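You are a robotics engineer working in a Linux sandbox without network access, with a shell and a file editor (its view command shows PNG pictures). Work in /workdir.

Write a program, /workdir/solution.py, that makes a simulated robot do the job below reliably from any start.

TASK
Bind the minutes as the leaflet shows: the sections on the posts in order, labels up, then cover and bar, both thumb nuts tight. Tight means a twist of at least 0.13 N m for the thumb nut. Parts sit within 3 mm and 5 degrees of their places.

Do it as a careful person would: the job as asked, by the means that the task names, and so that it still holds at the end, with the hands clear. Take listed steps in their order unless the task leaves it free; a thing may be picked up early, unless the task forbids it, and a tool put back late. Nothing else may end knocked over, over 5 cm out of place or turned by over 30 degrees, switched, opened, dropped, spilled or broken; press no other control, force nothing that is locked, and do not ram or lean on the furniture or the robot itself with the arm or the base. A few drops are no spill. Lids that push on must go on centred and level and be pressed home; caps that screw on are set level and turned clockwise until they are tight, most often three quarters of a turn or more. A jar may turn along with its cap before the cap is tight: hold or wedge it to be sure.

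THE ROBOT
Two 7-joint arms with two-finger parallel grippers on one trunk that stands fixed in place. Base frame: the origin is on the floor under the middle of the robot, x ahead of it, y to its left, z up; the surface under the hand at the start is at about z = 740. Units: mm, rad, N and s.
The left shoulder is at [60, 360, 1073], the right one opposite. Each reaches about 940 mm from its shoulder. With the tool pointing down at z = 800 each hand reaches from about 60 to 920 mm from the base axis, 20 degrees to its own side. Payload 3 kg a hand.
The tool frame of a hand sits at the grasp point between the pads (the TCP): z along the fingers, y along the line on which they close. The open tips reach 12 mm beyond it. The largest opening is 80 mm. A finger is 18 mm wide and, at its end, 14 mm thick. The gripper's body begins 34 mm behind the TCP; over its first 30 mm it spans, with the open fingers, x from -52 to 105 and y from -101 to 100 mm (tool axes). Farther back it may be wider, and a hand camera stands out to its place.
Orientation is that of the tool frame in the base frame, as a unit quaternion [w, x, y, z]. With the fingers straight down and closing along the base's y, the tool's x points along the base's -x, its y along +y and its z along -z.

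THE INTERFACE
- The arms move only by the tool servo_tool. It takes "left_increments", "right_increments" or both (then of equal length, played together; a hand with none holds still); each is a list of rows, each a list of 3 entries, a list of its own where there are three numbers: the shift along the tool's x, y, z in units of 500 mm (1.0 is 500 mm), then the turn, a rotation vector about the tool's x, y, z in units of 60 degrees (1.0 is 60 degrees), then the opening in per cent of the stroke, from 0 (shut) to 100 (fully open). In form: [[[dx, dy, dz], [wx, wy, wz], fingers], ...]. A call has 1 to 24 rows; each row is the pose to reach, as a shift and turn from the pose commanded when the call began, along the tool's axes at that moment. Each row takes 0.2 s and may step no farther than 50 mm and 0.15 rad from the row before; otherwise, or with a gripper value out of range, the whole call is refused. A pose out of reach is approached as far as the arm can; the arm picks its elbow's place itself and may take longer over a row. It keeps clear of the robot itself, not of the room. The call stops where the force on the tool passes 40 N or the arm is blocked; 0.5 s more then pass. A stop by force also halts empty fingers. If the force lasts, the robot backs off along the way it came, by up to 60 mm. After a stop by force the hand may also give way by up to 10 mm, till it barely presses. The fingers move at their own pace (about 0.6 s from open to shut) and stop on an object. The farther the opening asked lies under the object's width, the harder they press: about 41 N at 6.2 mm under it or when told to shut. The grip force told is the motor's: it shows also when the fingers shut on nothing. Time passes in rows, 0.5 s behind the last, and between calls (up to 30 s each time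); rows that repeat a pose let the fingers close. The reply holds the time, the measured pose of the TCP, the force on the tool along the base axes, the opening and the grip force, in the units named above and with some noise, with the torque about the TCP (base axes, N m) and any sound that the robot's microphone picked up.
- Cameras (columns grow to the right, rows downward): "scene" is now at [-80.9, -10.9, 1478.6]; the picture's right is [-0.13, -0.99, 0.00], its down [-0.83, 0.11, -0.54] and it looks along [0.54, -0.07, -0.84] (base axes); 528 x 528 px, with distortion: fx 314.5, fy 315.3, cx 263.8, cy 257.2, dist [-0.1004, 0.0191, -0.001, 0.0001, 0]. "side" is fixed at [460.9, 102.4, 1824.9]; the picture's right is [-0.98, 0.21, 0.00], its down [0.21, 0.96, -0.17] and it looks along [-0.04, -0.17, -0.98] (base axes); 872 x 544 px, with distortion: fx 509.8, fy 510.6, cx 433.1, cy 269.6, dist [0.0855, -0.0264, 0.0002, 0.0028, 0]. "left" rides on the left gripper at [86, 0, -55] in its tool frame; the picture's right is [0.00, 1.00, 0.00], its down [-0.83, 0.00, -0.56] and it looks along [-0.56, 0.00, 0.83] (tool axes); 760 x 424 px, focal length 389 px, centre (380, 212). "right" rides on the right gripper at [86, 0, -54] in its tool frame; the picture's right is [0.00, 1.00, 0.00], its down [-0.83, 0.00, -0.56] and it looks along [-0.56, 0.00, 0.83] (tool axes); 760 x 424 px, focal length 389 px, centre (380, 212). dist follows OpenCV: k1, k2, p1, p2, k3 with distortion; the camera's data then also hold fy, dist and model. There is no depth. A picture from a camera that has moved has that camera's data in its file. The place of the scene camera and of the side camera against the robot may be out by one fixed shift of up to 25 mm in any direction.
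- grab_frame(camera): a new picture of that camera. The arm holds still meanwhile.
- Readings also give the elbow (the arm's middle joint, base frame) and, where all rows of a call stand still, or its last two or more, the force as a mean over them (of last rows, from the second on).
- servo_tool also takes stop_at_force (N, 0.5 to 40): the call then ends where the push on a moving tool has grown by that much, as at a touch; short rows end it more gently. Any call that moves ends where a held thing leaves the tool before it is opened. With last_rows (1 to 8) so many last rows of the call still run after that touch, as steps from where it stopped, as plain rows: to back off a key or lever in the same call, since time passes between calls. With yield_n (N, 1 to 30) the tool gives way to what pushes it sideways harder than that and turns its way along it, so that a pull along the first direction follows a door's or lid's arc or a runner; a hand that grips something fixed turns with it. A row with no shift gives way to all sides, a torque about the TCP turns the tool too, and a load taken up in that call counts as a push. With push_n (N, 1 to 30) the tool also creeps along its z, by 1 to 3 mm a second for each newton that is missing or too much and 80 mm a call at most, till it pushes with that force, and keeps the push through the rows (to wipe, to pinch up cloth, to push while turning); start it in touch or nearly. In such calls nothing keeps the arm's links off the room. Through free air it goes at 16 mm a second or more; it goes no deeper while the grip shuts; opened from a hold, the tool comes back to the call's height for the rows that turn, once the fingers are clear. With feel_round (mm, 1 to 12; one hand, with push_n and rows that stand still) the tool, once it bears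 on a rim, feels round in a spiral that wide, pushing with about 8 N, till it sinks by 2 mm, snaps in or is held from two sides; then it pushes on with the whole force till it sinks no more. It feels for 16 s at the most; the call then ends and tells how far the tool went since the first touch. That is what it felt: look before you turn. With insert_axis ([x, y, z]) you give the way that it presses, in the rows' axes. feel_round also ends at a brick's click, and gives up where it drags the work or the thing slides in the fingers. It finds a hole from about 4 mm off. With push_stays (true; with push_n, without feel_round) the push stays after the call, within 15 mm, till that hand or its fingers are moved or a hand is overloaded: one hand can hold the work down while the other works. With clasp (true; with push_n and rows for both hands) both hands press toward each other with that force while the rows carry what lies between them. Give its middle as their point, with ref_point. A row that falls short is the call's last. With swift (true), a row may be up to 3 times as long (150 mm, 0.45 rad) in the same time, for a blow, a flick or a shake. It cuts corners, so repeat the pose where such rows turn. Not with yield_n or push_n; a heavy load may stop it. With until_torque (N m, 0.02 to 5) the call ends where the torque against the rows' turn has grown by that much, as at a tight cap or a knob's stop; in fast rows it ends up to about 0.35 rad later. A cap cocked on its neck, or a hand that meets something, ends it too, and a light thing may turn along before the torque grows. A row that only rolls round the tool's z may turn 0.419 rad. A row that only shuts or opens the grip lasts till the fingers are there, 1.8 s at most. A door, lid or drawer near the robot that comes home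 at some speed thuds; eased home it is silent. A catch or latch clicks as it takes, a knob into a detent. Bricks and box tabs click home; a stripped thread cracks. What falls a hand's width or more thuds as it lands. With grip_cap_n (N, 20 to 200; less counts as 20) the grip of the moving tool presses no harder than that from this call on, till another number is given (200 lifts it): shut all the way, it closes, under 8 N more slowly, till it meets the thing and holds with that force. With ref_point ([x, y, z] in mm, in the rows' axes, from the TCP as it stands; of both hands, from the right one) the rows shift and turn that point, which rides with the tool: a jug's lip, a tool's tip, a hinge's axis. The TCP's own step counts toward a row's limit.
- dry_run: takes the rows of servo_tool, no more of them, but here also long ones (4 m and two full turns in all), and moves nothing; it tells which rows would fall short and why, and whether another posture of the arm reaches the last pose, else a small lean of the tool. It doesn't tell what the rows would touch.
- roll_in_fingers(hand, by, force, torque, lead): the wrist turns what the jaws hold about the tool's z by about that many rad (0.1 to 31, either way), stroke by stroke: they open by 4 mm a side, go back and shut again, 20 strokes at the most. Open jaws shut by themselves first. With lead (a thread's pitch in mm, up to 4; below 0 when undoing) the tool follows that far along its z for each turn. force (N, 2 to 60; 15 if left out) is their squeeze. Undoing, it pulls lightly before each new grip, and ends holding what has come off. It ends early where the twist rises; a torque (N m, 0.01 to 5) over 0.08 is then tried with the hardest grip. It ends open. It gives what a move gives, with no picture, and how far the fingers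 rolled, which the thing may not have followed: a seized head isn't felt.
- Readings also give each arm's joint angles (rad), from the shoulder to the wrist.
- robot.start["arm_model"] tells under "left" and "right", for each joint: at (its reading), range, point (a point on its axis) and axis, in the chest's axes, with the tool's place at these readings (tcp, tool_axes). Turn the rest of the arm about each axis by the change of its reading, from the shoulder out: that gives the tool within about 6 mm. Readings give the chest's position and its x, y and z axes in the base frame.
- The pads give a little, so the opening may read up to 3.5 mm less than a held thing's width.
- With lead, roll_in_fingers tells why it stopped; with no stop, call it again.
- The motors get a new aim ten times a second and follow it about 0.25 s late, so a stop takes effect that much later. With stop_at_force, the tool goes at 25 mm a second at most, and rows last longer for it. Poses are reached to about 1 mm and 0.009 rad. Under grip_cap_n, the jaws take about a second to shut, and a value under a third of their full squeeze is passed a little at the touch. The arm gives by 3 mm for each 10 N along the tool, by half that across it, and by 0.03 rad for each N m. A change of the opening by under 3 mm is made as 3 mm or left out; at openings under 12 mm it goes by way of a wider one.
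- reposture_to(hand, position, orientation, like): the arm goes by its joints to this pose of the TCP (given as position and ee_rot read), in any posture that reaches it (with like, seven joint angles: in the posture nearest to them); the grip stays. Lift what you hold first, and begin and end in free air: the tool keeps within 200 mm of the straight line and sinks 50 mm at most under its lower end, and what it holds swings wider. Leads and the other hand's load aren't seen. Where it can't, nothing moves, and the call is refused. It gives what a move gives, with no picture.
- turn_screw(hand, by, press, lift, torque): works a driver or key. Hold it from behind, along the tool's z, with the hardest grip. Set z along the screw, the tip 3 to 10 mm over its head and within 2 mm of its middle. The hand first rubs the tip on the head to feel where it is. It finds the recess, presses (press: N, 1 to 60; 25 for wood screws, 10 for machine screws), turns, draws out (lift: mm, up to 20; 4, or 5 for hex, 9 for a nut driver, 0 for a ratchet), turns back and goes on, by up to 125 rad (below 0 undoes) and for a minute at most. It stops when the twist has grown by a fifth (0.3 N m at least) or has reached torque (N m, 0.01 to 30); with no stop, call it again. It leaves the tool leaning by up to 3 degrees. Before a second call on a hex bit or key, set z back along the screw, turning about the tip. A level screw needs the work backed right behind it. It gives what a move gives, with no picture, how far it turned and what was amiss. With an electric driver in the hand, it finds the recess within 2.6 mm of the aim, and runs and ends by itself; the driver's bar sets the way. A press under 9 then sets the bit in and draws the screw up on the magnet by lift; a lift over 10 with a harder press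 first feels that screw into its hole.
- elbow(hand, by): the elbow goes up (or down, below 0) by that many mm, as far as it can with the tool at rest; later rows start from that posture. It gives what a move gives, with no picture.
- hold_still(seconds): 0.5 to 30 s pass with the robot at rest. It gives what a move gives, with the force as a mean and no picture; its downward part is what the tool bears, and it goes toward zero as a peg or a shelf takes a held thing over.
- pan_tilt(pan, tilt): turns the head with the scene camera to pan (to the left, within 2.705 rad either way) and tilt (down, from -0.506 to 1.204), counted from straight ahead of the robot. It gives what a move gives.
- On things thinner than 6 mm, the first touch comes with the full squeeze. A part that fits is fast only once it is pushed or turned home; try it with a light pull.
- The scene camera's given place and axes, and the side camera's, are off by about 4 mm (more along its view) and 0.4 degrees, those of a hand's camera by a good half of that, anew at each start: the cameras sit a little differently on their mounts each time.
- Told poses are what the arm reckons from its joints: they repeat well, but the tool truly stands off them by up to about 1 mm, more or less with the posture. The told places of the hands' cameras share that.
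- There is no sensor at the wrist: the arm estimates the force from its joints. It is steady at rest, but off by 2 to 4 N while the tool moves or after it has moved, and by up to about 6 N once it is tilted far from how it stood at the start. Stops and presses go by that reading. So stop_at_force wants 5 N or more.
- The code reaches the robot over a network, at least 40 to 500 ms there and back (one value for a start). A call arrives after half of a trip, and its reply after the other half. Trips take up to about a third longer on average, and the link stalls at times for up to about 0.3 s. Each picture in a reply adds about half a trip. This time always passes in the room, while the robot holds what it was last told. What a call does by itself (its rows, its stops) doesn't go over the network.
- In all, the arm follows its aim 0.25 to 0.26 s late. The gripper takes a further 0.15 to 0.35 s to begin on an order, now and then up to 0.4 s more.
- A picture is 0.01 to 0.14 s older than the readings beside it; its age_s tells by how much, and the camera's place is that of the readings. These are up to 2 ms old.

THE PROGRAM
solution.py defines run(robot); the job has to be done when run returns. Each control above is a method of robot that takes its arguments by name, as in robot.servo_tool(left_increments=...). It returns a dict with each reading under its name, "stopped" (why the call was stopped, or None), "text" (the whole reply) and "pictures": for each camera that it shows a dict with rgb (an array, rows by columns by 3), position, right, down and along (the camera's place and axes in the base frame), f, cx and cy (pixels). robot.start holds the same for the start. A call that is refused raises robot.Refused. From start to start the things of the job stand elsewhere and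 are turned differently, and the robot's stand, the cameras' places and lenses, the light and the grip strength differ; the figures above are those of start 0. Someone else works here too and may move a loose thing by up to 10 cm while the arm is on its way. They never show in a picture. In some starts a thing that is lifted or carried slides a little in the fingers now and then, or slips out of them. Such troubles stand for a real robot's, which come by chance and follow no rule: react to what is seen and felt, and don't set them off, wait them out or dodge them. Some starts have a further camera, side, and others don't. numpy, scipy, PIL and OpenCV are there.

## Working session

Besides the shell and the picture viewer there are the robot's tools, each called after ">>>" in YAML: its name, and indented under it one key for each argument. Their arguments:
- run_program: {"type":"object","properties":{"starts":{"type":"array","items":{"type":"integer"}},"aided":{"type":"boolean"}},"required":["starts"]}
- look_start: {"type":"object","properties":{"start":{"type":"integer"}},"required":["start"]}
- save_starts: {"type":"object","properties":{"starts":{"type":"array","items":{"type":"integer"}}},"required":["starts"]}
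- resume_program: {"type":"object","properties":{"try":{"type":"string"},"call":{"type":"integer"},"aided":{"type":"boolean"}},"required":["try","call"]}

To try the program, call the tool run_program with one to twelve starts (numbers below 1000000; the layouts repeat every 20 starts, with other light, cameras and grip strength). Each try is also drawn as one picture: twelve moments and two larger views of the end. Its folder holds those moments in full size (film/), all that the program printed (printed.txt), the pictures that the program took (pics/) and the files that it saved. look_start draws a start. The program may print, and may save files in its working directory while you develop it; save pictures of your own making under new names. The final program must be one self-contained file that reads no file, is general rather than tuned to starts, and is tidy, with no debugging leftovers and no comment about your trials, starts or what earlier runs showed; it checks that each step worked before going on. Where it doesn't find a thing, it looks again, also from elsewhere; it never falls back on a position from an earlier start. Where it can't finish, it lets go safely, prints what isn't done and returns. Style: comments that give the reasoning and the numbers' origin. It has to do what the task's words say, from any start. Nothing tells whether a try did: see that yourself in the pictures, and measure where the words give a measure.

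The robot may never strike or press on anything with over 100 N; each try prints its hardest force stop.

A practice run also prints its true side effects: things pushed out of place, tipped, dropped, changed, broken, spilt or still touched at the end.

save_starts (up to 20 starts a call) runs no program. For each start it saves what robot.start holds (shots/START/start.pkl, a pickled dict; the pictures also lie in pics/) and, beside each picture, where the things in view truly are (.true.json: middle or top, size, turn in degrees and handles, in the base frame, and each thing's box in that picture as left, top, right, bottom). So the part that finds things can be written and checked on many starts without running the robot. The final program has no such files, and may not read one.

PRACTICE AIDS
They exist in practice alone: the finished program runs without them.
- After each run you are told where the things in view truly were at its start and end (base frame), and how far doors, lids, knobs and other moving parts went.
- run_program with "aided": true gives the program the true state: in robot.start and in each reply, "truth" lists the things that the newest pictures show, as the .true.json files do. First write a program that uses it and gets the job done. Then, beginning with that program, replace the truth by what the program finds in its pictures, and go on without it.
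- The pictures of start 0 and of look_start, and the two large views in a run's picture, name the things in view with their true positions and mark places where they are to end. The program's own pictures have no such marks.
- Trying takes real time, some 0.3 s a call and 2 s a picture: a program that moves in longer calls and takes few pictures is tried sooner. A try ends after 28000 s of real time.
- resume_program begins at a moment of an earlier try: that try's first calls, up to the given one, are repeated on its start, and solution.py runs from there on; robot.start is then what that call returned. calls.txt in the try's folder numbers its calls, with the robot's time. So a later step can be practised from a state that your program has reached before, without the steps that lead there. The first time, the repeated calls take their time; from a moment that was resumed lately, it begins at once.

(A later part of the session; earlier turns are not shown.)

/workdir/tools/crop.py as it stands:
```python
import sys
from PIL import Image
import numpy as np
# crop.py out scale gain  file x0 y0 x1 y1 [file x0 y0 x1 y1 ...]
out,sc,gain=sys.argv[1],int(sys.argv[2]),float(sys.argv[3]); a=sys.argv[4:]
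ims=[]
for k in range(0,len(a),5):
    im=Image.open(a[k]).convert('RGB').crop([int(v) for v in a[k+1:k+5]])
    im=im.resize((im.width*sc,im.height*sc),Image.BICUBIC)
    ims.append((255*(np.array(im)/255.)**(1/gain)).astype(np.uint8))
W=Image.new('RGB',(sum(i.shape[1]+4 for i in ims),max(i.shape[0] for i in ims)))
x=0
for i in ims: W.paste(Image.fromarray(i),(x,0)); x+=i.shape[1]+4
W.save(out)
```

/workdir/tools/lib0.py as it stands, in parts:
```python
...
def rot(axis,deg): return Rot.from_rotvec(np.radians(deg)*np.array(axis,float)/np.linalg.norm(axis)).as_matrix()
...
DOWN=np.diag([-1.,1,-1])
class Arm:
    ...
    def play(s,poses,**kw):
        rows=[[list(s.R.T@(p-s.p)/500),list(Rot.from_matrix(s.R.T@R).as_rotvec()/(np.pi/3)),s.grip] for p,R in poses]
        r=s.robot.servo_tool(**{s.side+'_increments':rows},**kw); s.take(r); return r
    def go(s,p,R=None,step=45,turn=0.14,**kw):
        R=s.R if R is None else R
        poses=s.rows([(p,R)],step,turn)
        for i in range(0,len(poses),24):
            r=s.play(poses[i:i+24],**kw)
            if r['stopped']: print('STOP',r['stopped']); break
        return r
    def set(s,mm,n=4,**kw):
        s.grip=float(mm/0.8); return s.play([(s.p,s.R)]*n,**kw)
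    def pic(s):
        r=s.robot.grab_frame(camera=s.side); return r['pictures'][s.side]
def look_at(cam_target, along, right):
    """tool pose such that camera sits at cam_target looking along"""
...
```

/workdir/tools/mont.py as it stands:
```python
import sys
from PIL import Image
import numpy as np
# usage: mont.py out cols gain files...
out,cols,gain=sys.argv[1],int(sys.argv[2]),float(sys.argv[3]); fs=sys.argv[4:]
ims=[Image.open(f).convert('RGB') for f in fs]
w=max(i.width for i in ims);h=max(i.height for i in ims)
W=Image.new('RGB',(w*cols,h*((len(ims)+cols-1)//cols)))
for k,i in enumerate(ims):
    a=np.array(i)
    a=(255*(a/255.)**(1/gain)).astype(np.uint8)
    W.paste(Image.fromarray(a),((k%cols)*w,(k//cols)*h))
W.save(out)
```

>>> resume_program:
  try: "runs/003_start0"
  call: 13
  aided: true

```text
start 0: the program ran to its end; ended at 36 s after 34 calls; force stops 0; side effects: none; picture: runs/004_start0/film.png
truly, at the start (base frame, mm): orange section middle [408.0, -268.0, 829.0], turned 41.0 degrees; purple section middle [408.0, -385.0, 829.0], turned 40.0 degrees; blue section middle [408.0, -190.0, 829.0], turned 40.0 degrees; green section middle [408.0, -307.0, 829.0], turned 39.0 degrees; yellow section middle [408.0, -229.0, 829.0], turned 38.0 degrees; red section middle [408.0, -346.0, 829.0], turned 38.0 degrees; binder cover middle [408.0, -424.0, 825.0], turned -52.0 degrees; clamp bar middle [418.0, 160.0, 763.0], turned -90.0 degrees; thumb nut middle [484.0, 328.0, 756.0], turned 1.0 degrees; thumb nut middle [319.0, 235.0, 756.0], turned 61.0 degrees; binder back middle [423.0, -30.0, 774.0], turned -90.0 degrees; binder leaflet middle [715.0, -41.0, 873.0], turned -79.0 degrees; binding board middle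 [388.0, -50.0, 764.0], turned -90.0 degrees; white lead middle [494.0, -640.0, 743.0]; white plug middle [585.0, -604.0, 747.0], turned -90.0 degrees; white plug middle [585.0, -676.0, 747.0], turned -90.0 degrees
truly, at the end (base frame, mm): orange section middle [424.0, -19.0, 782.0], turned -91.0 degrees; purple section middle [408.0, -385.0, 829.0], turned 44.0 degrees; blue section middle [408.0, -190.0, 829.0], turned 43.0 degrees; green section middle [408.0, -307.0, 829.0], turned 42.0 degrees; yellow section middle [408.0, -229.0, 829.0], turned 42.0 degrees; red section middle [408.0, -346.0, 829.0], turned 41.0 degrees; binder cover middle [408.0, -424.0, 825.0], turned -45.0 degrees; clamp bar middle [418.0, 160.0, 763.0], turned -90.0 degrees; thumb nut middle [484.0, 328.0, 756.0], turned 1.0 degrees; thumb nut middle [319.0, 235.0, 756.0], turned 61.0 degrees; binder back middle [423.0, -30.0, 774.0], turned -90.0 degrees; binding board middle [388.0, -50.0, 764.0], turned -90.0 degrees; binder leaflet middle [715.0, -41.0, 873.0], turned -79.0 degrees
[ 0.2 -0.1  0.5] [ 0.4 -0.1 -1.2]
   T {'name': 'orange section', 'centre': [423.0, -4.0, 855.0], 'size': [161.0, 210.0, 5.0], 'yaw': -89.0, 'tilt': 55, 'foot_top_z': [787.0, 924.0]}
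   T {'name': 'orange section', 'centre': [423.0, -5.0, 853.0], 'size': [161.0, 210.0, 5.0], 'yaw': -90.0, 'tilt': 54, 'foot_top_z': [787.0, 920.0]}
   T {'name': 'orange section', 'centre': [423.0, -18.0, 842.0], 'size': [161.0, 210.0, 5.0], 'yaw': -90.0, 'tilt': 39, 'foot_top_z': [789.0, 894.0]}
[423.         -41.18575516 903.01266324] [424.  -38.3 904.7]
30 [423.6 -50.6 880.3] [1.6 1.2 0.5]
   T {'name': 'orange section', 'centre': [424.0, -18.0, 782.0], 'size': [161.0, 210.0, 5.0], 'yaw': -91.0, 'tilt': 22, 'foot_top_z': [748.0, 816.0]}
22 [423.3 -58.5 859. ] [1.2 0.4 1.3]
   T {'name': 'orange section', 'centre': [423.0, -19.0, 782.0], 'size': [161.0, 210.0, 5.0], 'yaw': -91.0, 'tilt': 22, 'foot_top_z': [749.0, 815.0]}
15 [423.4 -63.7 840.4] [ 0.8 -0.6  1.4]
   T {'name': 'orange section', 'centre': [423.0, -19.0, 782.0], 'size': [161.0, 210.0, 5.0], 'yaw': -91.0, 'tilt': 22, 'foot_top_z': [749.0, 815.0]}
8 [424.1 -66.  823.2] [ 1.4 -0.5  1.2]
   T {'name': 'orange section', 'centre': [423.0, -19.0, 782.0], 'size': [161.0, 210.0, 5.0], 'yaw': -91.0, 'tilt': 22, 'foot_top_z': [749.0, 815.0]}
0 [423.2 -68.  803.6] [ 0.4 -0.5  1. ]
   T {'name': 'orange section', 'centre': [423.0, -19.0, 782.0], 'size': [161.0, 210.0, 5.0], 'yaw': -91.0, 'tilt': 22, 'foot_top_z': [749.0, 815.0]}
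-8 [424.2 -66.  790. ] [-4.  -3.  13.8]
   T {'name': 'orange section', 'centre': [424.0, -18.0, 782.0], 'size': [161.0, 210.0, 5.0], 'yaw': -91.0, 'tilt': 22, 'foot_top_z': [749.0, 814.0]}
   T {'name': 'orange section', 'centre': [424.0, -19.0, 782.0], 'size': [161.0, 210.0, 5.0], 'yaw': -91.0, 'tilt': 22, 'foot_top_z': [749.0, 815.0]}
```

```bash
cd /workdir; d=runs/004_start0/pics; ls $d | grep png | tr '\n' ' '; python3 tools/mont.py tmp/m.png 2 1.3 $(ls $d/*png | grep -v 000_ | head -10)
```

```text
019_left.png 020_right.png 022_left.png 023_right.png 027_right.png 028_left.png 030_right.png 031_left.png 033_right.png 034_left.png 037_right.png 038_left.png 040_right.png 041_left.png 043_right.png 044_left.png 046_right.png 047_left.png 050_right.png 051_left.png 053_right.png 054_left.png 
```

View /workdir/tmp/m.png

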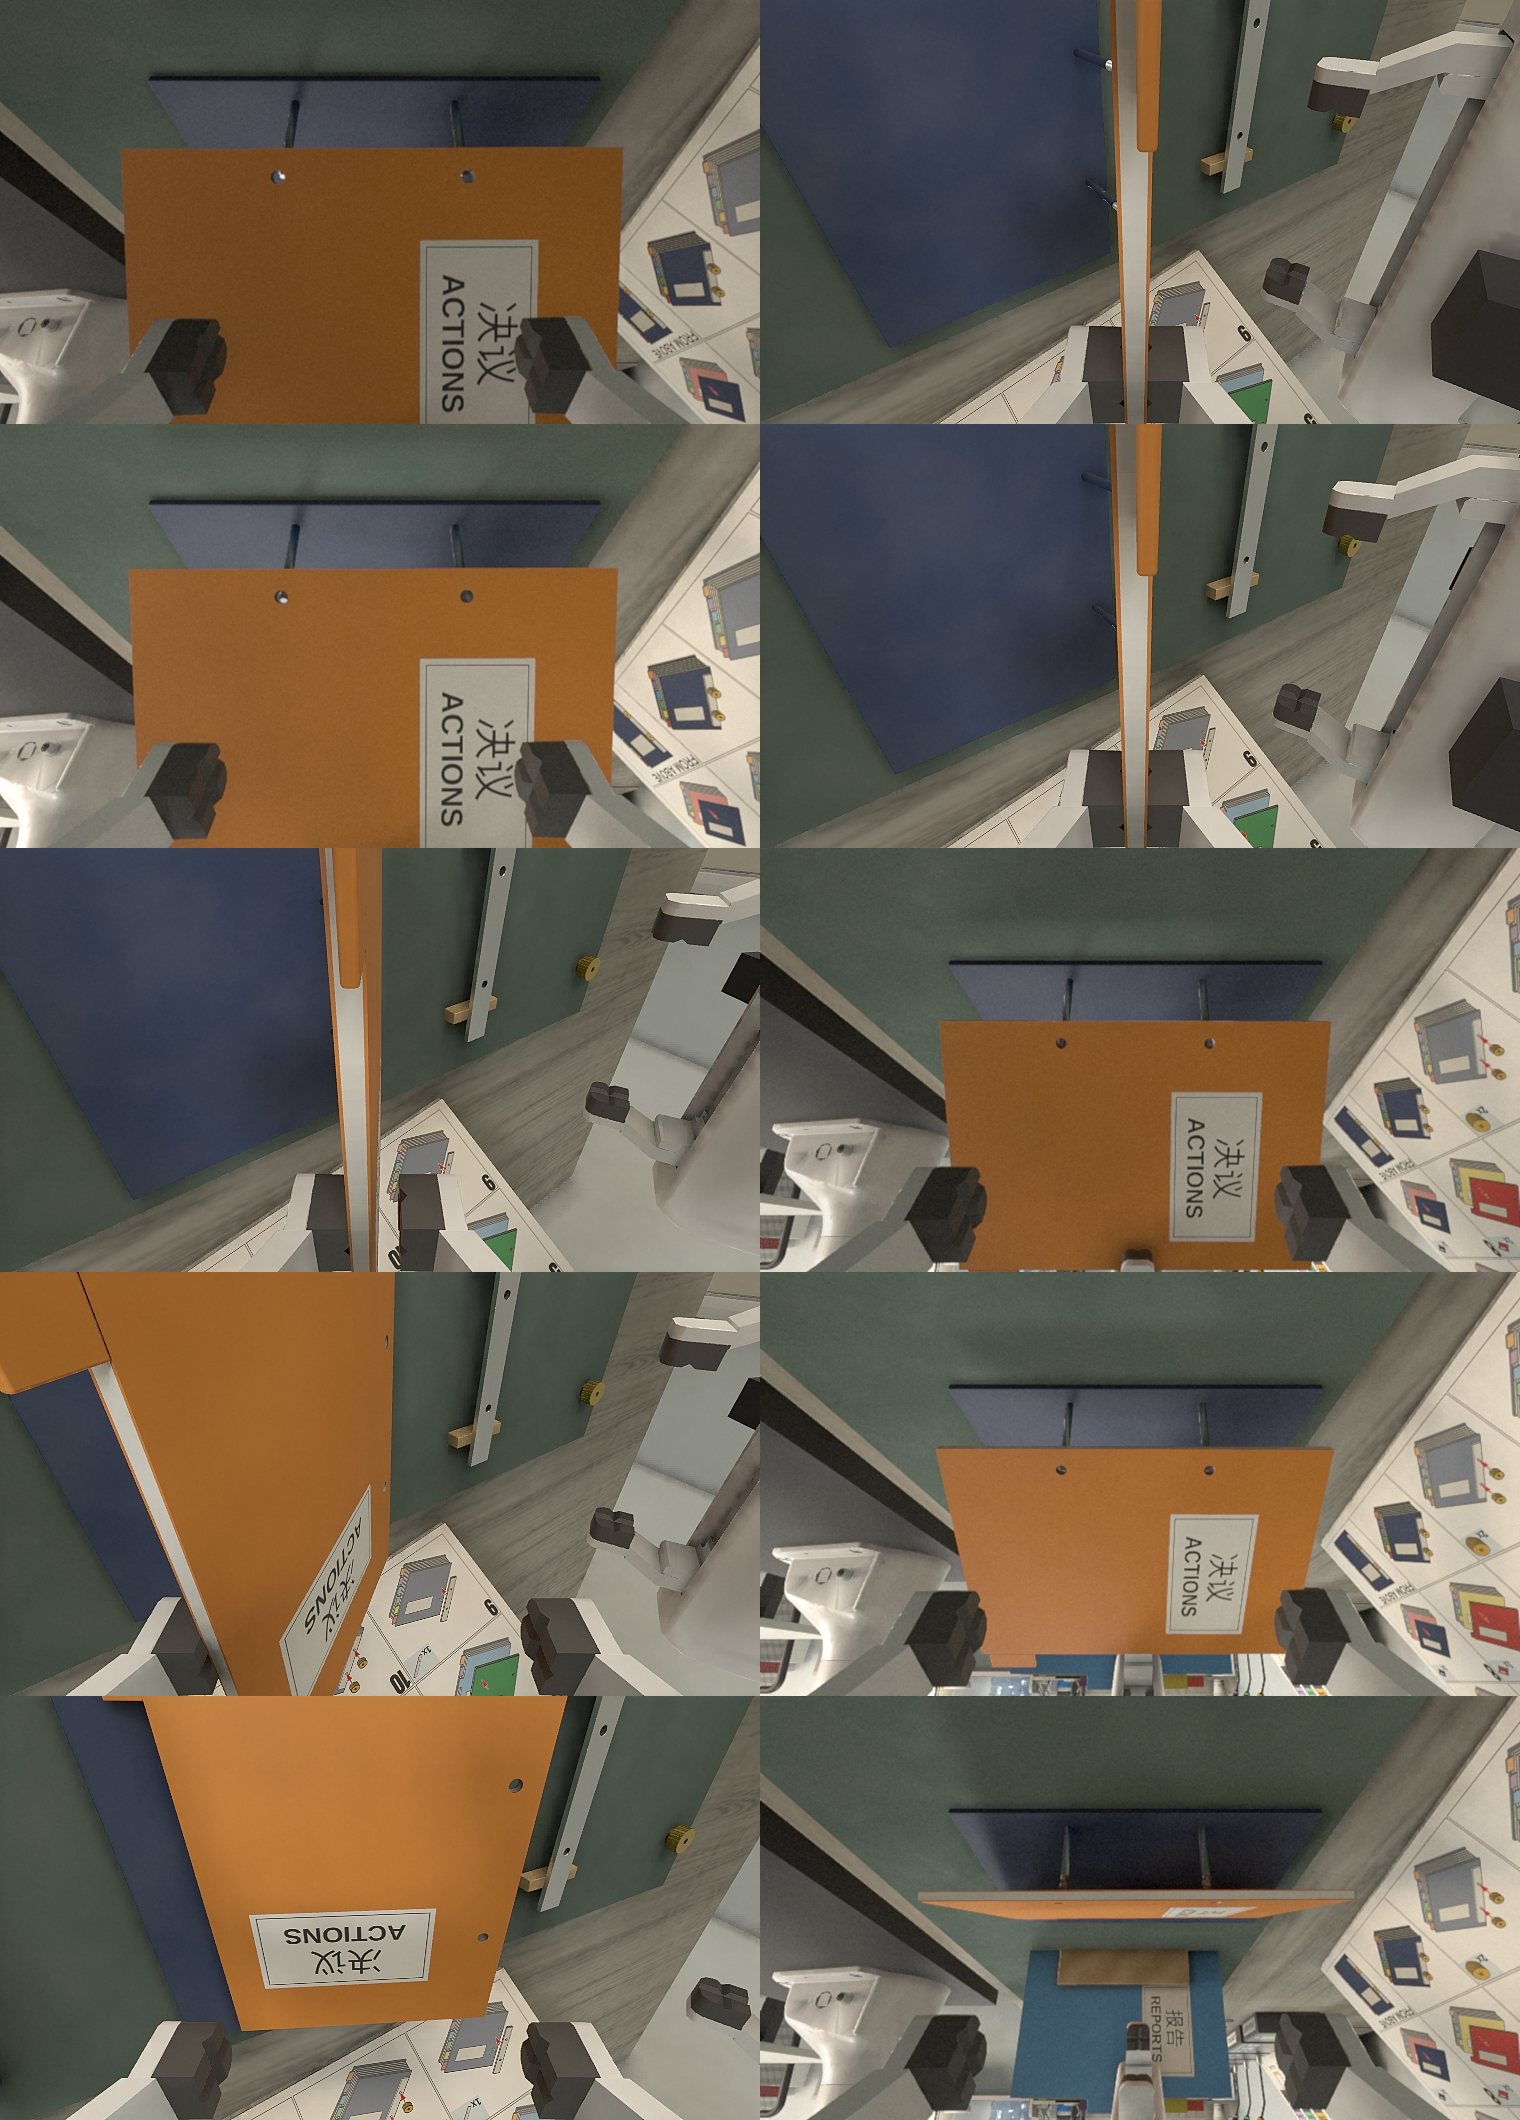

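```bash
cd /workdir; cat runs/004_start0/calls.txt | tr '\n' ';'; cat > tools/e3.py <<'E'
def T(r,name='orange'):
    for t in r['truth']:
        if name in t['name']: return t['centre'],t['tilt'],t['yaw'],t['foot_top_z']
def run(robot):
    L=Arm(robot,'left');R=Arm(robot,'right')
    C=np.array([R.p[0],33.5,796.5])
    def pose(th,tau,s):
        th,tau=np.radians([th,tau])
        E=C+138*np.array([0,-np.cos(th),np.sin(th)])
        Rr=rot(X,90-np.degrees(tau))@DOWN
        return E+40*Rr[:,1]+s*Rr[:,2],Rr
    print(pose(39,55,4)[0],R.p)
    R.pic()
    for th in np.arange(38,-2,-2):
        tau=np.interp(th,[0,8,15,22,30,39],[80,78,75,70,63,55])
        p,Rr=pose(th,tau,4)
        r=R.go(p,Rr,step=2,turn=0.02); print(th,R.p,R.f,T(r))
        if th%6==0: R.pic()
        if T(r)[0][2]<790: break
E
cat tools/lib0.py tools/e3.py > solution.py
```

```text
1 1.4 s servo_tool;2 2.8 s servo_tool;3 4.1 s servo_tool;4 6.1 s servo_tool;5 8.2 s servo_tool;6 10.8 s hold_still;7 12.4 s servo_tool;8 14.0 s servo_tool;9 14.1 s grab_frame;10 14.2 s grab_frame;11 17.2 s servo_tool;12 17.2 s grab_frame;13 18.2 s servo_tool;14 19.4 s servo_tool;15 19.5 s grab_frame;16 19.6 s grab_frame;17 21.0 s servo_tool;18 21.1 s grab_frame;19 21.2 s grab_frame;20 22.1 s servo_tool;21 23.5 s servo_tool;22 23.6 s grab_frame;23 23.6 s grab_frame;24 25.2 s servo_tool;25 25.3 s grab_frame;26 25.4 s grab_frame;27 27.0 s servo_tool;28 27.1 s grab_frame;29 27.1 s grab_frame;30 28.6 s servo_tool;31 28.8 s grab_frame;32 28.9 s grab_frame;33 30.3 s servo_tool;34 30.3 s grab_frame;35 30.4 s grab_frame;36 31.6 s servo_tool;37 31.7 s grab_frame;38 31.8 s grab_frame;39 33.1 s servo_tool;40 33.2 s grab_frame;41 33.3 s grab_frame;42 34.7 s servo_tool;43 34.8 s grab_frame;44 34.8 s grab_frame;45 36.0 s servo_tool;46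 36.1 s grab_frame;47 36.2 s grab_frame;
```

>>> resume_program:
  try: "runs/004_start0"
  call: 24
  aided: true

```text
start 0: the program ran to its end; ended at 28 s after 4 calls; force stops 0; side effects: none; picture: runs/005_start0/film.png
truly, at the start (base frame, mm): orange section middle [408.0, -268.0, 829.0], turned 41.0 degrees; purple section middle [408.0, -385.0, 829.0], turned 40.0 degrees; blue section middle [408.0, -190.0, 829.0], turned 40.0 degrees; green section middle [408.0, -307.0, 829.0], turned 39.0 degrees; yellow section middle [408.0, -229.0, 829.0], turned 38.0 degrees; red section middle [408.0, -346.0, 829.0], turned 38.0 degrees; binder cover middle [408.0, -424.0, 825.0], turned -52.0 degrees; clamp bar middle [418.0, 160.0, 763.0], turned -90.0 degrees; thumb nut middle [484.0, 328.0, 756.0], turned 1.0 degrees; thumb nut middle [319.0, 235.0, 756.0], turned 61.0 degrees; binder back middle [423.0, -30.0, 774.0], turned -90.0 degrees; binder leaflet middle [715.0, -41.0, 873.0], turned -79.0 degrees; binding board middle [388.0, -50.0, 764.0], turned -90.0 degrees; white lead middle [494.0, -640.0, 743.0]; white plug middle [585.0, -604.0, 747.0], turned -90.0 degrees; white plug middle [585.0, -676.0, 747.0], turned -90.0 degrees
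truly, at the end (base frame, mm): orange section middle [425.0, -12.0, 783.0], turned -92.0 degrees; purple section middle [408.0, -385.0, 829.0], turned 44.0 degrees; blue section middle [408.0, -190.0, 829.0], turned 43.0 degrees; green section middle [408.0, -307.0, 829.0], turned 42.0 degrees; yellow section middle [408.0, -229.0, 829.0], turned 42.0 degrees; red section middle [408.0, -346.0, 829.0], turned 41.0 degrees; binder cover middle [408.0, -424.0, 825.0], turned -46.0 degrees; clamp bar middle [418.0, 160.0, 763.0], turned -90.0 degrees; thumb nut middle [484.0, 328.0, 756.0], turned 1.0 degrees; thumb nut middle [319.0, 235.0, 756.0], turned 61.0 degrees; binder back middle [423.0, -30.0, 774.0], turned -90.0 degrees; binding board middle [388.0, -50.0, 764.0], turned -90.0 degrees; binder leaflet middle [715.0, -41.0, 873.0], turned -79.0 degrees
[424.1        -38.68575516 903.01266324] [424.1 -38.5 904.7]
38 [423.8 -40.2 900.9] [ 2.   0.5 -0.1] ([423.0, -19.0, 840.0], 37, -90.0, [790.0, 890.0])
36 [424.  -41.1 895.8] [1.4 0.7 0.7] ([425.0, -12.0, 783.0], 23, -92.0, [748.0, 819.0])
```

```bash
cd /workdir; cat > tools/e3.py <<'E'
def T(r,name='orange'):
    for t in r['truth']:
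        if name in t['name']: return t['centre'],t['tilt'],t['yaw'],t['foot_top_z']
def run(robot):
    L=Arm(robot,'left');R=Arm(robot,'right')
    for i in range(3):
        r=robot.hold_still(seconds=2); print(T(r))
    p0,R0=R.p.copy(),R.R.copy()
    for k in range(1,14):
        d=np.array([0,-0.75,-0.66])*2.5*k
        r=R.go(p0+d,R0,step=1); print(k,R.p,R.f,T(r))
        if k%2==0: R.pic()
        if T(r)[0][2]<790: break
    R.pic();L.pic()
E
cat tools/lib0.py tools/e3.py > solution.py
```

```text
(no output)
```

>>> resume_program:
  try: "runs/004_start0"
  call: 24
  aided: true

```text
start 0: the program ran to its end; ended at 38 s after 11 calls; force stops 0; side effects: none; picture: runs/006_start0/film.png
truly, at the start (base frame, mm): orange section middle [408.0, -268.0, 829.0], turned 41.0 degrees; purple section middle [408.0, -385.0, 829.0], turned 40.0 degrees; blue section middle [408.0, -190.0, 829.0], turned 40.0 degrees; green section middle [408.0, -307.0, 829.0], turned 39.0 degrees; yellow section middle [408.0, -229.0, 829.0], turned 38.0 degrees; red section middle [408.0, -346.0, 829.0], turned 38.0 degrees; binder cover middle [408.0, -424.0, 825.0], turned -52.0 degrees; clamp bar middle [418.0, 160.0, 763.0], turned -90.0 degrees; thumb nut middle [484.0, 328.0, 756.0], turned 1.0 degrees; thumb nut middle [319.0, 235.0, 756.0], turned 61.0 degrees; binder back middle [423.0, -30.0, 774.0], turned -90.0 degrees; binder leaflet middle [715.0, -41.0, 873.0], turned -79.0 degrees; binding board middle [388.0, -50.0, 764.0], turned -90.0 degrees; white lead middle [494.0, -640.0, 743.0]; white plug middle [585.0, -604.0, 747.0], turned -90.0 degrees; white plug middle [585.0, -676.0, 747.0], turned -90.0 degrees
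truly, at the end (base frame, mm): orange section middle [424.0, -14.0, 783.0], turned -92.0 degrees; purple section middle [408.0, -385.0, 829.0], turned 44.0 degrees; blue section middle [408.0, -190.0, 829.0], turned 43.0 degrees; green section middle [408.0, -307.0, 829.0], turned 42.0 degrees; yellow section middle [408.0, -229.0, 829.0], turned 42.0 degrees; red section middle [408.0, -346.0, 829.0], turned 41.0 degrees; binder cover middle [408.0, -424.0, 825.0], turned -47.0 degrees; clamp bar middle [418.0, 160.0, 763.0], turned -90.0 degrees; thumb nut middle [484.0, 328.0, 756.0], turned 1.0 degrees; thumb nut middle [319.0, 235.0, 756.0], turned 61.0 degrees; binder back middle [423.0, -30.0, 774.0], turned -90.0 degrees; binding board middle [388.0, -50.0, 764.0], turned -90.0 degrees; binder leaflet middle [715.0, -41.0, 873.0], turned -79.0 degrees
([423.0, -18.0, 842.0], 39, -90.0, [790.0, 894.0])
([423.0, -18.0, 842.0], 39, -90.0, [790.0, 894.0])
([423.0, -18.0, 842.0], 39, -90.0, [790.0, 894.0])
1 [423.8 -40.3 903.4] [ 1.3 -0.8 -1.5] ([423.0, -19.0, 841.0], 38, -90.0, [790.0, 892.0])
2 [423.5 -42.1 901. ] [ 1.6 -0.3 -0.7] ([423.0, -19.0, 840.0], 36, -90.0, [790.0, 889.0])
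3 [424.8 -44.4 899.8] [ 2.2 -0.1 -1. ] ([423.0, -20.0, 838.0], 35, -90.0, [790.0, 886.0])
4 [423.9 -45.8 897.6] [ 1.7 -0.4 -1. ] ([424.0, -8.0, 785.0], 24, -90.0, [748.0, 823.0])
```

```bash
cd /workdir; d=runs/006_start0/pics; ls $d | grep png | tr '\n' ' '; python3 tools/crop.py tmp/m.png 4 1.5 runs/004_start0/pics/030_right.png 120 280 300 424  $(ls $d/*right.png | grep -v 000_| head -1) 120 280 300 424;  python3 tools/crop.py tmp/m2.png 8 1.5 runs/004_start0/pics/031_left.png 280 150 325 215 runs/004_start0/pics/031_left.png 428 150 473 215 runs/004_start0/pics/022_left.png 260 140 305 205 runs/004_start0/pics/022_left.png 445 140 490 205
```

```text
038_right.png 042_right.png 043_right.png 044_left.png 
```

View /workdir/tmp/m.png

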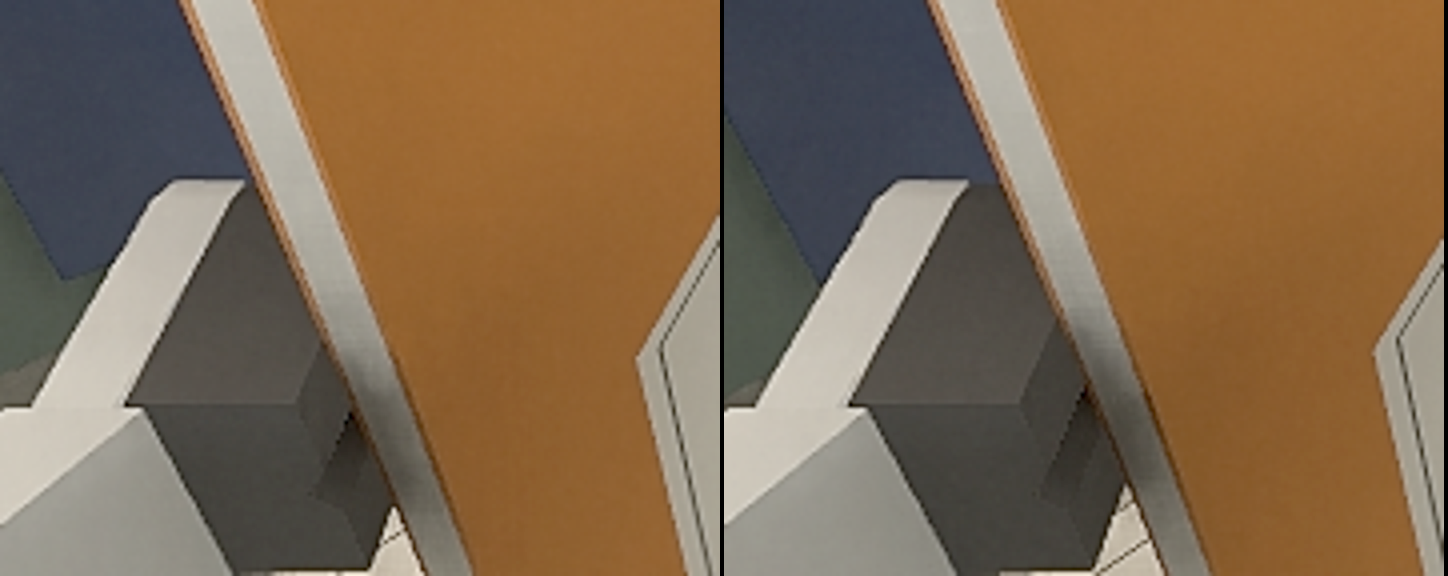

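View /workdir/tmp/m2.png

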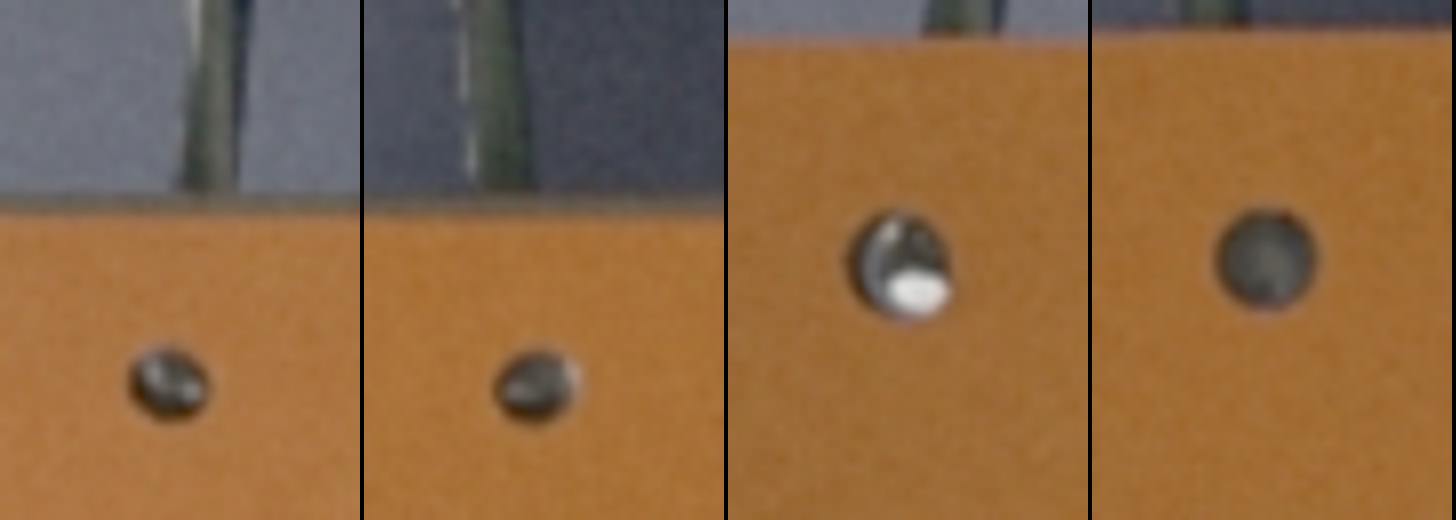

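```bash
cd /workdir; cat > tools/e3.py <<'E'
def T(r,name='orange'):
    for t in r['truth']:
        if name in t['name']: return t['centre'],t['tilt'],t['yaw'],t['foot_top_z']
def holes(pic):
    a=pic['rgb'].astype(float); ch=(a[...,0]-a[...,2])/(a.sum(2)+20)
    ch=cv2.GaussianBlur(ch,(0,0),0.7)
    m=(ch>0.2).astype(np.uint8)
    n,lab,st,c=cv2.connectedComponentsWithStats(1-m)
    out=[]
    for i in range(1,n):
        if 40<st[i,4]<400 and 120<c[i][1]<240 and 240<c[i][0]<500:
            x,y=np.round(c[i]).astype(int); w=ch[y-12:y+13,x-12:x+13]; bg=np.median(np.r_[w[0],w[-1],w[:,0],w[:,-1]])
            k=np.clip((bg*0.85-w)/(bg*0.5),0,1); yy,xx=np.mgrid[-12:13,-12:13]
            out.append(np.array([x+(k*xx).sum()/k.sum(),y+(k*yy).sum()/k.sum()]))
    if len(out)!=2: return None
    d=388.8*80/np.linalg.norm(out[0]-out[1]); u=(out[0]+out[1])/2
    return np.round(pic['position']+d*(pic['along']+(u[0]-380)/388.8*pic['right']+(u[1]-212)/388.8*pic['down']),2)
def run(robot):
    L=Arm(robot,'left');R=Arm(robot,'right')
    p0,R0=R.p.copy(),R.R.copy()
    print(holes(L.pic()))
    for g in (8,14,22,35,50,65,80):
        R.grip=g/0.8; r=R.play([(p0,R0)]*2); print(g,R.p,holes(L.pic()),T(r))
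    for k in range(1,24):
        d=np.array([0,-0.75,-0.66])*1.5*k
        r=R.go(p0+d,R0,step=1); print(k,R.p,holes(L.pic()),T(r))
        if T(r)[0][2]<790: break
E
cat tools/lib0.py tools/e3.py > solution.py
```

```text
(no output)
```

>>> resume_program:
  try: "runs/004_start0"
  call: 17
  aided: true

```text
start 0: the program ran to its end; ended at 32 s after 19 calls; force stops 0; side effects: none; picture: runs/007_start0/film.png
truly, at the start (base frame, mm): orange section middle [408.0, -268.0, 829.0], turned 41.0 degrees; purple section middle [408.0, -385.0, 829.0], turned 40.0 degrees; blue section middle [408.0, -190.0, 829.0], turned 40.0 degrees; green section middle [408.0, -307.0, 829.0], turned 39.0 degrees; yellow section middle [408.0, -229.0, 829.0], turned 38.0 degrees; red section middle [408.0, -346.0, 829.0], turned 38.0 degrees; binder cover middle [408.0, -424.0, 825.0], turned -52.0 degrees; clamp bar middle [418.0, 160.0, 763.0], turned -90.0 degrees; thumb nut middle [484.0, 328.0, 756.0], turned 1.0 degrees; thumb nut middle [319.0, 235.0, 756.0], turned 61.0 degrees; binder back middle [423.0, -30.0, 774.0], turned -90.0 degrees; binder leaflet middle [715.0, -41.0, 873.0], turned -79.0 degrees; binding board middle [388.0, -50.0, 764.0], turned -90.0 degrees; white lead middle [494.0, -640.0, 743.0]; white plug middle [585.0, -604.0, 747.0], turned -90.0 degrees; white plug middle [585.0, -676.0, 747.0], turned -90.0 degrees
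truly, at the end (base frame, mm): orange section middle [425.0, -6.0, 785.0], turned -91.0 degrees; purple section middle [408.0, -385.0, 829.0], turned 44.0 degrees; blue section middle [408.0, -190.0, 829.0], turned 43.0 degrees; green section middle [408.0, -307.0, 829.0], turned 43.0 degrees; yellow section middle [408.0, -229.0, 829.0], turned 42.0 degrees; red section middle [408.0, -346.0, 829.0], turned 41.0 degrees; binder cover middle [408.0, -424.0, 825.0], turned -45.0 degrees; clamp bar middle [418.0, 160.0, 763.0], turned -90.0 degrees; thumb nut middle [484.0, 328.0, 756.0], turned 1.0 degrees; thumb nut middle [319.0, 235.0, 756.0], turned 61.0 degrees; binder back middle [423.0, -30.0, 774.0], turned -90.0 degrees; binding board middle [388.0, -50.0, 764.0], turned -90.0 degrees; binder leaflet middle [715.0, -41.0, 873.0], turned -79.0 degrees
[420.59  34.25 797.93]
8 [423.7 -38.2 905.5] [420.22  34.8  796.74] ([423.0, -5.0, 854.0], 55, -90.0, [787.0, 921.0])
14 [423.7 -38.3 905.5] [420.31  34.94 797.13] ([423.0, -6.0, 853.0], 54, -90.0, [787.0, 919.0])
22 [423.7 -38.3 905.4] [420.23  34.82 797.27] ([423.0, -8.0, 852.0], 52, -90.0, [787.0, 917.0])
35 [423.7 -38.4 905.3] [420.23  34.53 797.34] ([423.0, -10.0, 850.0], 49, -90.0, [788.0, 913.0])
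50 [423.8 -38.5 905.3] [420.2   34.61 797.61] ([423.0, -13.0, 848.0], 46, -90.0, [788.0, 907.0])
65 [423.8 -38.1 905.9] [420.35  36.59 798.49] ([423.0, -14.0, 845.0], 42, -90.0, [789.0, 901.0])
80 [423.9 -38.3 905.8] [420.48  36.77 798.76] ([423.0, -17.0, 842.0], 39, -90.0, [789.0, 894.0])
1 [424.  -39.3 904.9] [420.45  36.7  798.79] ([423.0, -17.0, 841.0], 38, -90.0, [790.0, 893.0])
2 [423.8 -40.3 903.2] None ([423.0, -1.0, 788.0], 26, -90.0, [747.0, 828.0])
```

```bash
cd /workdir; python3 - <<'E'
s=open('tools/e3.py').read()
s=s[:s.index('def run')]
open('tools/eh.py','w').write(s)
E
cat > tools/e3.py <<'E'
def run(robot):
    L=Arm(robot,'left');R=Arm(robot,'right')
    p0,R0=R.p.copy(),R.R.copy()
    n=np.array([0,.819,.574]);t=np.array([0,-.574,.819]);C=np.array([420.1,29.0,795.3])
    h0=holes(L.pic()); print(h0)
    for tt,xx in [(-6,0),(-4,0),(-3,0),(-2,0),(-1,0),(0,0),(1,0),(2,0),(4,0),(-1,1),(-1,2),(-1,3),(-1,-1),(-1,-2),(-1,-3)]:
        g=p0+C+tt*t+xx*X-h0
        R.go(g+11*n,R0,step=6); R.go(g+11*n,R0)
        a=holes(L.pic())-C; g=g+(tt-a@t)*t+(xx-a[0])*X+(11-a@n)*n
        out=[]
        for nn in (4,0):
            r=R.go(g+nn*n,R0,step=2)
            h=holes(L.pic())-C; out.append((round(h[0],1),round(h@t,2),round(h@n,2),R.f.tolist()))
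        print(tt,xx,[list(map(float,o[:3]))+[o[3]] for o in out])
        R.go(g+11*n,R0,step=6)
E
cat tools/lib0.py tools/eh.py tools/e3.py > solution.py
```

```text
(no output)
```

>>> resume_program:
  try: "runs/004_start0"
  call: 14
  aided: true

```text
start 0: the program ran to its end; ended at 101 s after 121 calls; force stops 0; side effects: minutes orange is still touched; picture: runs/008_start0/film.png
truly, at the start (base frame, mm): orange section middle [408.0, -268.0, 829.0], turned 41.0 degrees; purple section middle [408.0, -385.0, 829.0], turned 40.0 degrees; blue section middle [408.0, -190.0, 829.0], turned 40.0 degrees; green section middle [408.0, -307.0, 829.0], turned 39.0 degrees; yellow section middle [408.0, -229.0, 829.0], turned 38.0 degrees; red section middle [408.0, -346.0, 829.0], turned 38.0 degrees; binder cover middle [408.0, -424.0, 825.0], turned -52.0 degrees; clamp bar middle [418.0, 160.0, 763.0], turned -90.0 degrees; thumb nut middle [484.0, 328.0, 756.0], turned 1.0 degrees; thumb nut middle [319.0, 235.0, 756.0], turned 61.0 degrees; binder back middle [423.0, -30.0, 774.0], turned -90.0 degrees; binder leaflet middle [715.0, -41.0, 873.0], turned -79.0 degrees; binding board middle [388.0, -50.0, 764.0], turned -90.0 degrees; white lead middle [494.0, -640.0, 743.0]; white plug middle [585.0, -604.0, 747.0], turned -90.0 degrees; white plug middle [585.0, -676.0, 747.0], turned -90.0 degrees
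truly, at the end (base frame, mm): orange section middle [418.0, -2.0, 857.0], turned -90.0 degrees; purple section middle [408.0, -385.0, 829.0], turned 47.0 degrees; blue section middle [408.0, -190.0, 829.0], turned 47.0 degrees; green section middle [408.0, -307.0, 829.0], turned 46.0 degrees; yellow section middle [408.0, -229.0, 829.0], turned 45.0 degrees; red section middle [408.0, -346.0, 829.0], turned 44.0 degrees; binder cover middle [408.0, -424.0, 825.0], turned -52.0 degrees; clamp bar middle [418.0, 160.0, 763.0], turned -90.0 degrees; thumb nut middle [484.0, 328.0, 756.0], turned 0.0 degrees; thumb nut middle [319.0, 235.0, 756.0], turned 61.0 degrees; binder back middle [423.0, -38.0, 774.0], turned -90.0 degrees; binding board middle [388.0, -50.0, 764.0], turned -90.0 degrees; binder leaflet middle [715.0, -41.0, 873.0], turned -79.0 degrees
[420.12  36.39 801.45]
-6 0 [[0.2, -6.02, 8.33, [0.5, 2.4, 1.4]], [0.1, -5.76, 8.19, [0.9, 4.3, 4.2]]]
-4 0 [[0.1, -3.83, 6.94, [2.1, 2.0, 1.2]], [0.2, -3.18, 6.47, [2.1, 2.8, 3.4]]]
-3 0 [[-0.3, -3.45, 6.32, [1.8, 1.0, -0.5]], [0.0, -3.24, 6.01, [1.1, 3.2, 1.5]]]
-2 0 [[-1.0, -1.43, 5.49, [0.8, -0.8, -0.3]], [0.5, -0.26, 3.38, [-0.1, 0.6, 3.0]]]
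-1 0 [[0.5, -2.31, 5.75, [1.3, 0.7, -1.6]], [0.3, -1.17, 4.6, [1.1, 2.6, 1.2]]]
0 0 [[0.2, 0.15, 5.09, [0.8, 0.5, -1.2]], [0.3, 0.68, 2.6, [2.0, 0.8, -0.1]]]
1 0 [[-0.5, 1.71, 4.23, [2.5, 0.0, -0.7]], [-0.7, 1.53, 0.17, [1.7, -0.5, 1.4]]]
2 0 [[0.9, 2.7, 3.4, [2.2, 0.0, -1.5]], [0.7, 2.09, 0.73, [1.5, 0.5, -1.0]]]
4 0 [[0.3, 3.27, 4.85, [1.5, -0.1, -0.9]], [-0.2, 4.82, 1.12, [0.7, 0.6, -1.5]]]
-1 1 [[0.2, 0.04, 5.95, [1.0, 0.2, -2.3]], [1.6, -1.3, 3.37, [1.1, 0.2, -0.3]]]
-1 2 [[0.9, -0.06, 4.08, [2.2, 1.7, 0.5]], [0.8, 0.31, 3.03, [1.8, 3.8, 2.4]]]
-1 3 [[2.8, -0.65, 0.66, [0.8, -0.1, -0.7]], [4.5, -0.4, -0.02, [0.6, 2.0, 0.9]]]
-1 -1 [[-1.2, -2.26, 5.21, [1.5, -0.1, -0.8]], [-0.8, -1.77, 1.58, [1.8, 1.8, -0.5]]]
-1 -2 [[-2.7, -0.47, 2.57, [2.0, -0.5, 0.1]], [-3.2, -0.45, 0.6, [1.2, 1.9, 0.7]]]
-1 -3 [[-3.0, -0.81, 2.0, [1.8, -0.1, -0.9]], [-3.2, -0.86, 0.17, [1.4, 2.2, 1.0]]]
```

```bash
cd /workdir; cat > tools/e4.py <<'E'
def run(robot):
    L=Arm(robot,'left');R=Arm(robot,'right')
    RL=rot(Z,-90)@DOWN
    L.grip=66/0.8
    L.go([423,10,900],RL); L.go([423,10,775],RL,step=20)
    r=L.go([423,22+80,775],RL,step=10); L.go([423,90,775],RL); L.go([423,90,900],RL)
    L.grip=100
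    p,Rl=look_at([423,230,930],[0,-1,-1.0],[1,0,0]);print(p)
    L.go(p+[0,0,30],Rl); L.go(p,Rl); r=robot.grab_frame(camera='left'); print(T(r,'back'))
    R.grip=22/0.8
    R.go([408,-268,960],DOWN)
    r=R.go([408,-268,890],DOWN,step=20)
    r=R.set(0,5)
    r=R.go([408,-268,1075],DOWN,step=25)
    r=R.go([423,-60,1030],DOWN); 
    th=35
    Rt=rot(X,90-th)@DOWN
    r=R.go(np.array([423,114,815])-129*Rt[:,2],Rt); print(r['text'])
    print(holes(L.pic())); R.pic()
    robot.grab_frame(camera='scene')
E
cat tools/lib0.py tools/eh.py tools/e4.py > solution.py
```

```text
(no output)
```

>>> run_program:
  starts: [0]
  aided: true

```text
start 0: the program ran to its end; ended at 22 s after 17 calls; force stops 0; side effects: minutes orange is still touched; picture: runs/009_start0/film.png
truly, at the start (base frame, mm): orange section middle [408.0, -268.0, 829.0], turned 41.0 degrees; purple section middle [408.0, -385.0, 829.0], turned 40.0 degrees; blue section middle [408.0, -190.0, 829.0], turned 40.0 degrees; green section middle [408.0, -307.0, 829.0], turned 39.0 degrees; yellow section middle [408.0, -229.0, 829.0], turned 38.0 degrees; red section middle [408.0, -346.0, 829.0], turned 38.0 degrees; binder cover middle [408.0, -424.0, 825.0], turned -52.0 degrees; clamp bar middle [418.0, 160.0, 763.0], turned -90.0 degrees; thumb nut middle [484.0, 328.0, 756.0], turned 1.0 degrees; thumb nut middle [319.0, 235.0, 756.0], turned 61.0 degrees; binder back middle [423.0, -30.0, 774.0], turned -90.0 degrees; binder leaflet middle [715.0, -41.0, 873.0], turned -79.0 degrees; binding board middle [388.0, -50.0, 764.0], turned -90.0 degrees; white lead middle [494.0, -640.0, 743.0]; white plug middle [585.0, -604.0, 747.0], turned -90.0 degrees; white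 plug middle [585.0, -676.0, 747.0], turned -90.0 degrees
truly, at the end (base frame, mm): orange section middle [423.0, 57.0, 853.0], turned -90.0 degrees; purple section middle [408.0, -385.0, 829.0], turned 50.0 degrees; blue section middle [408.0, -190.0, 829.0], turned 49.0 degrees; green section middle [408.0, -307.0, 829.0], turned 48.0 degrees; yellow section middle [408.0, -229.0, 829.0], turned 48.0 degrees; red section middle [408.0, -346.0, 829.0], turned 47.0 degrees; binder cover middle [408.0, -424.0, 825.0], turned -49.0 degrees; clamp bar middle [418.0, 160.0, 763.0], turned -90.0 degrees; thumb nut middle [484.0, 328.0, 756.0], turned 1.0 degrees; thumb nut middle [319.0, 235.0, 756.0], turned 61.0 degrees; binder back middle [422.0, 51.0, 774.0], turned -90.0 degrees; binding board middle [388.0, -50.0, 764.0], turned -90.0 degrees; binder leaflet middle [715.0, -41.0, 873.0], turned -79.0 degrees
[423.         135.21642668 892.09123811]
([422.0, 51.0, 774.0], 0, -90.0, [749.0, 799.0])
clock: 21.7
left_position: [422.4, 135.5, 892.0]
left_ee_rot: [0.064, 0.703, 0.705, -0.066]
left_force: [-0.3, 1.0, -1.5]
left_moment: [-0.15, 0.08, 0.07]
left_opening: 80.0
left_grasp_force: 0.0
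left_joint angles: [0.311, -0.038, 0.243, 2.686, 0.414, 0.431, -1.386]
left_elbow: [117.9, 320.0, 1391.9]
right_position: [423.3, 8.8, 889.2]
right_ee_rot: [0.0, 0.001, 0.887, 0.461]
right_force: [0.9, -0.6, -1.7]
right_moment: [-0.04, -0.15, 0.1]
right_opening: 4.8
right_grasp_force: 40.6
right_joint angles: [0.25, 0.213, 0.412, 2.45, 1.799, 0.661, -0.998]
right_elbow: [187.8, -293.0, 1366.0]
right joints allow a turn about the tool's z of: [2.967, -2.618]
chest position: [-0.2, -0.1, 1072.9]
chest axes: [[1.0, 0.0001, 0.0001], [-0.0001, 1.0, 0.0], [-0.0001, 0.0, 1.0]]
head pan, tilt: [-0.131, 1.0]
[420.69 112.28 812.37]
```

```bash
cd /workdir; d=runs/009_start0/pics; ls $d | grep png | tr '\n' ' '; cat runs/009_start0/calls.txt | tr '\n' ';'; python3 tools/mont.py tmp/m.png 2 1.3 $(ls $d/*png | grep -v 000_ | head -10); f=$(ls $d/*left.png | grep -v 000_ | head -1);  python3 tools/crop.py tmp/m2.png 10 1.3 $f 255 170 320 250 $f 440 170 505 250; cat ${f%png}json
```

```text
000_left.png 000_right.png 000_scene.png 000_side.png 009_left.png 018_left.png 019_right.png 020_scene.png 1 3.0 s servo_tool;2 4.9 s servo_tool;3 7.5 s servo_tool;4 8.3 s servo_tool;5 9.6 s servo_tool;6 10.5 s servo_tool;7 11.3 s servo_tool;8 11.3 s grab_frame;9 12.7 s servo_tool;10 14.1 s servo_tool;11 16.1 s servo_tool;12 18.2 s servo_tool;13 19.8 s servo_tool;14 21.7 s servo_tool;15 21.8 s grab_frame;16 21.9 s grab_frame;17 22.0 s grab_frame;{"position": [423.1, 229.4, 929.3], "right": [1.0, 0.0029, -0.0038], "down": [0.0047, -0.7081, 0.7061], "along": [-0.0006, -0.7061, -0.7081], "f": 388.8, "cx": 380.0, "cy": 212.0, "age_s": 0.09}
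```

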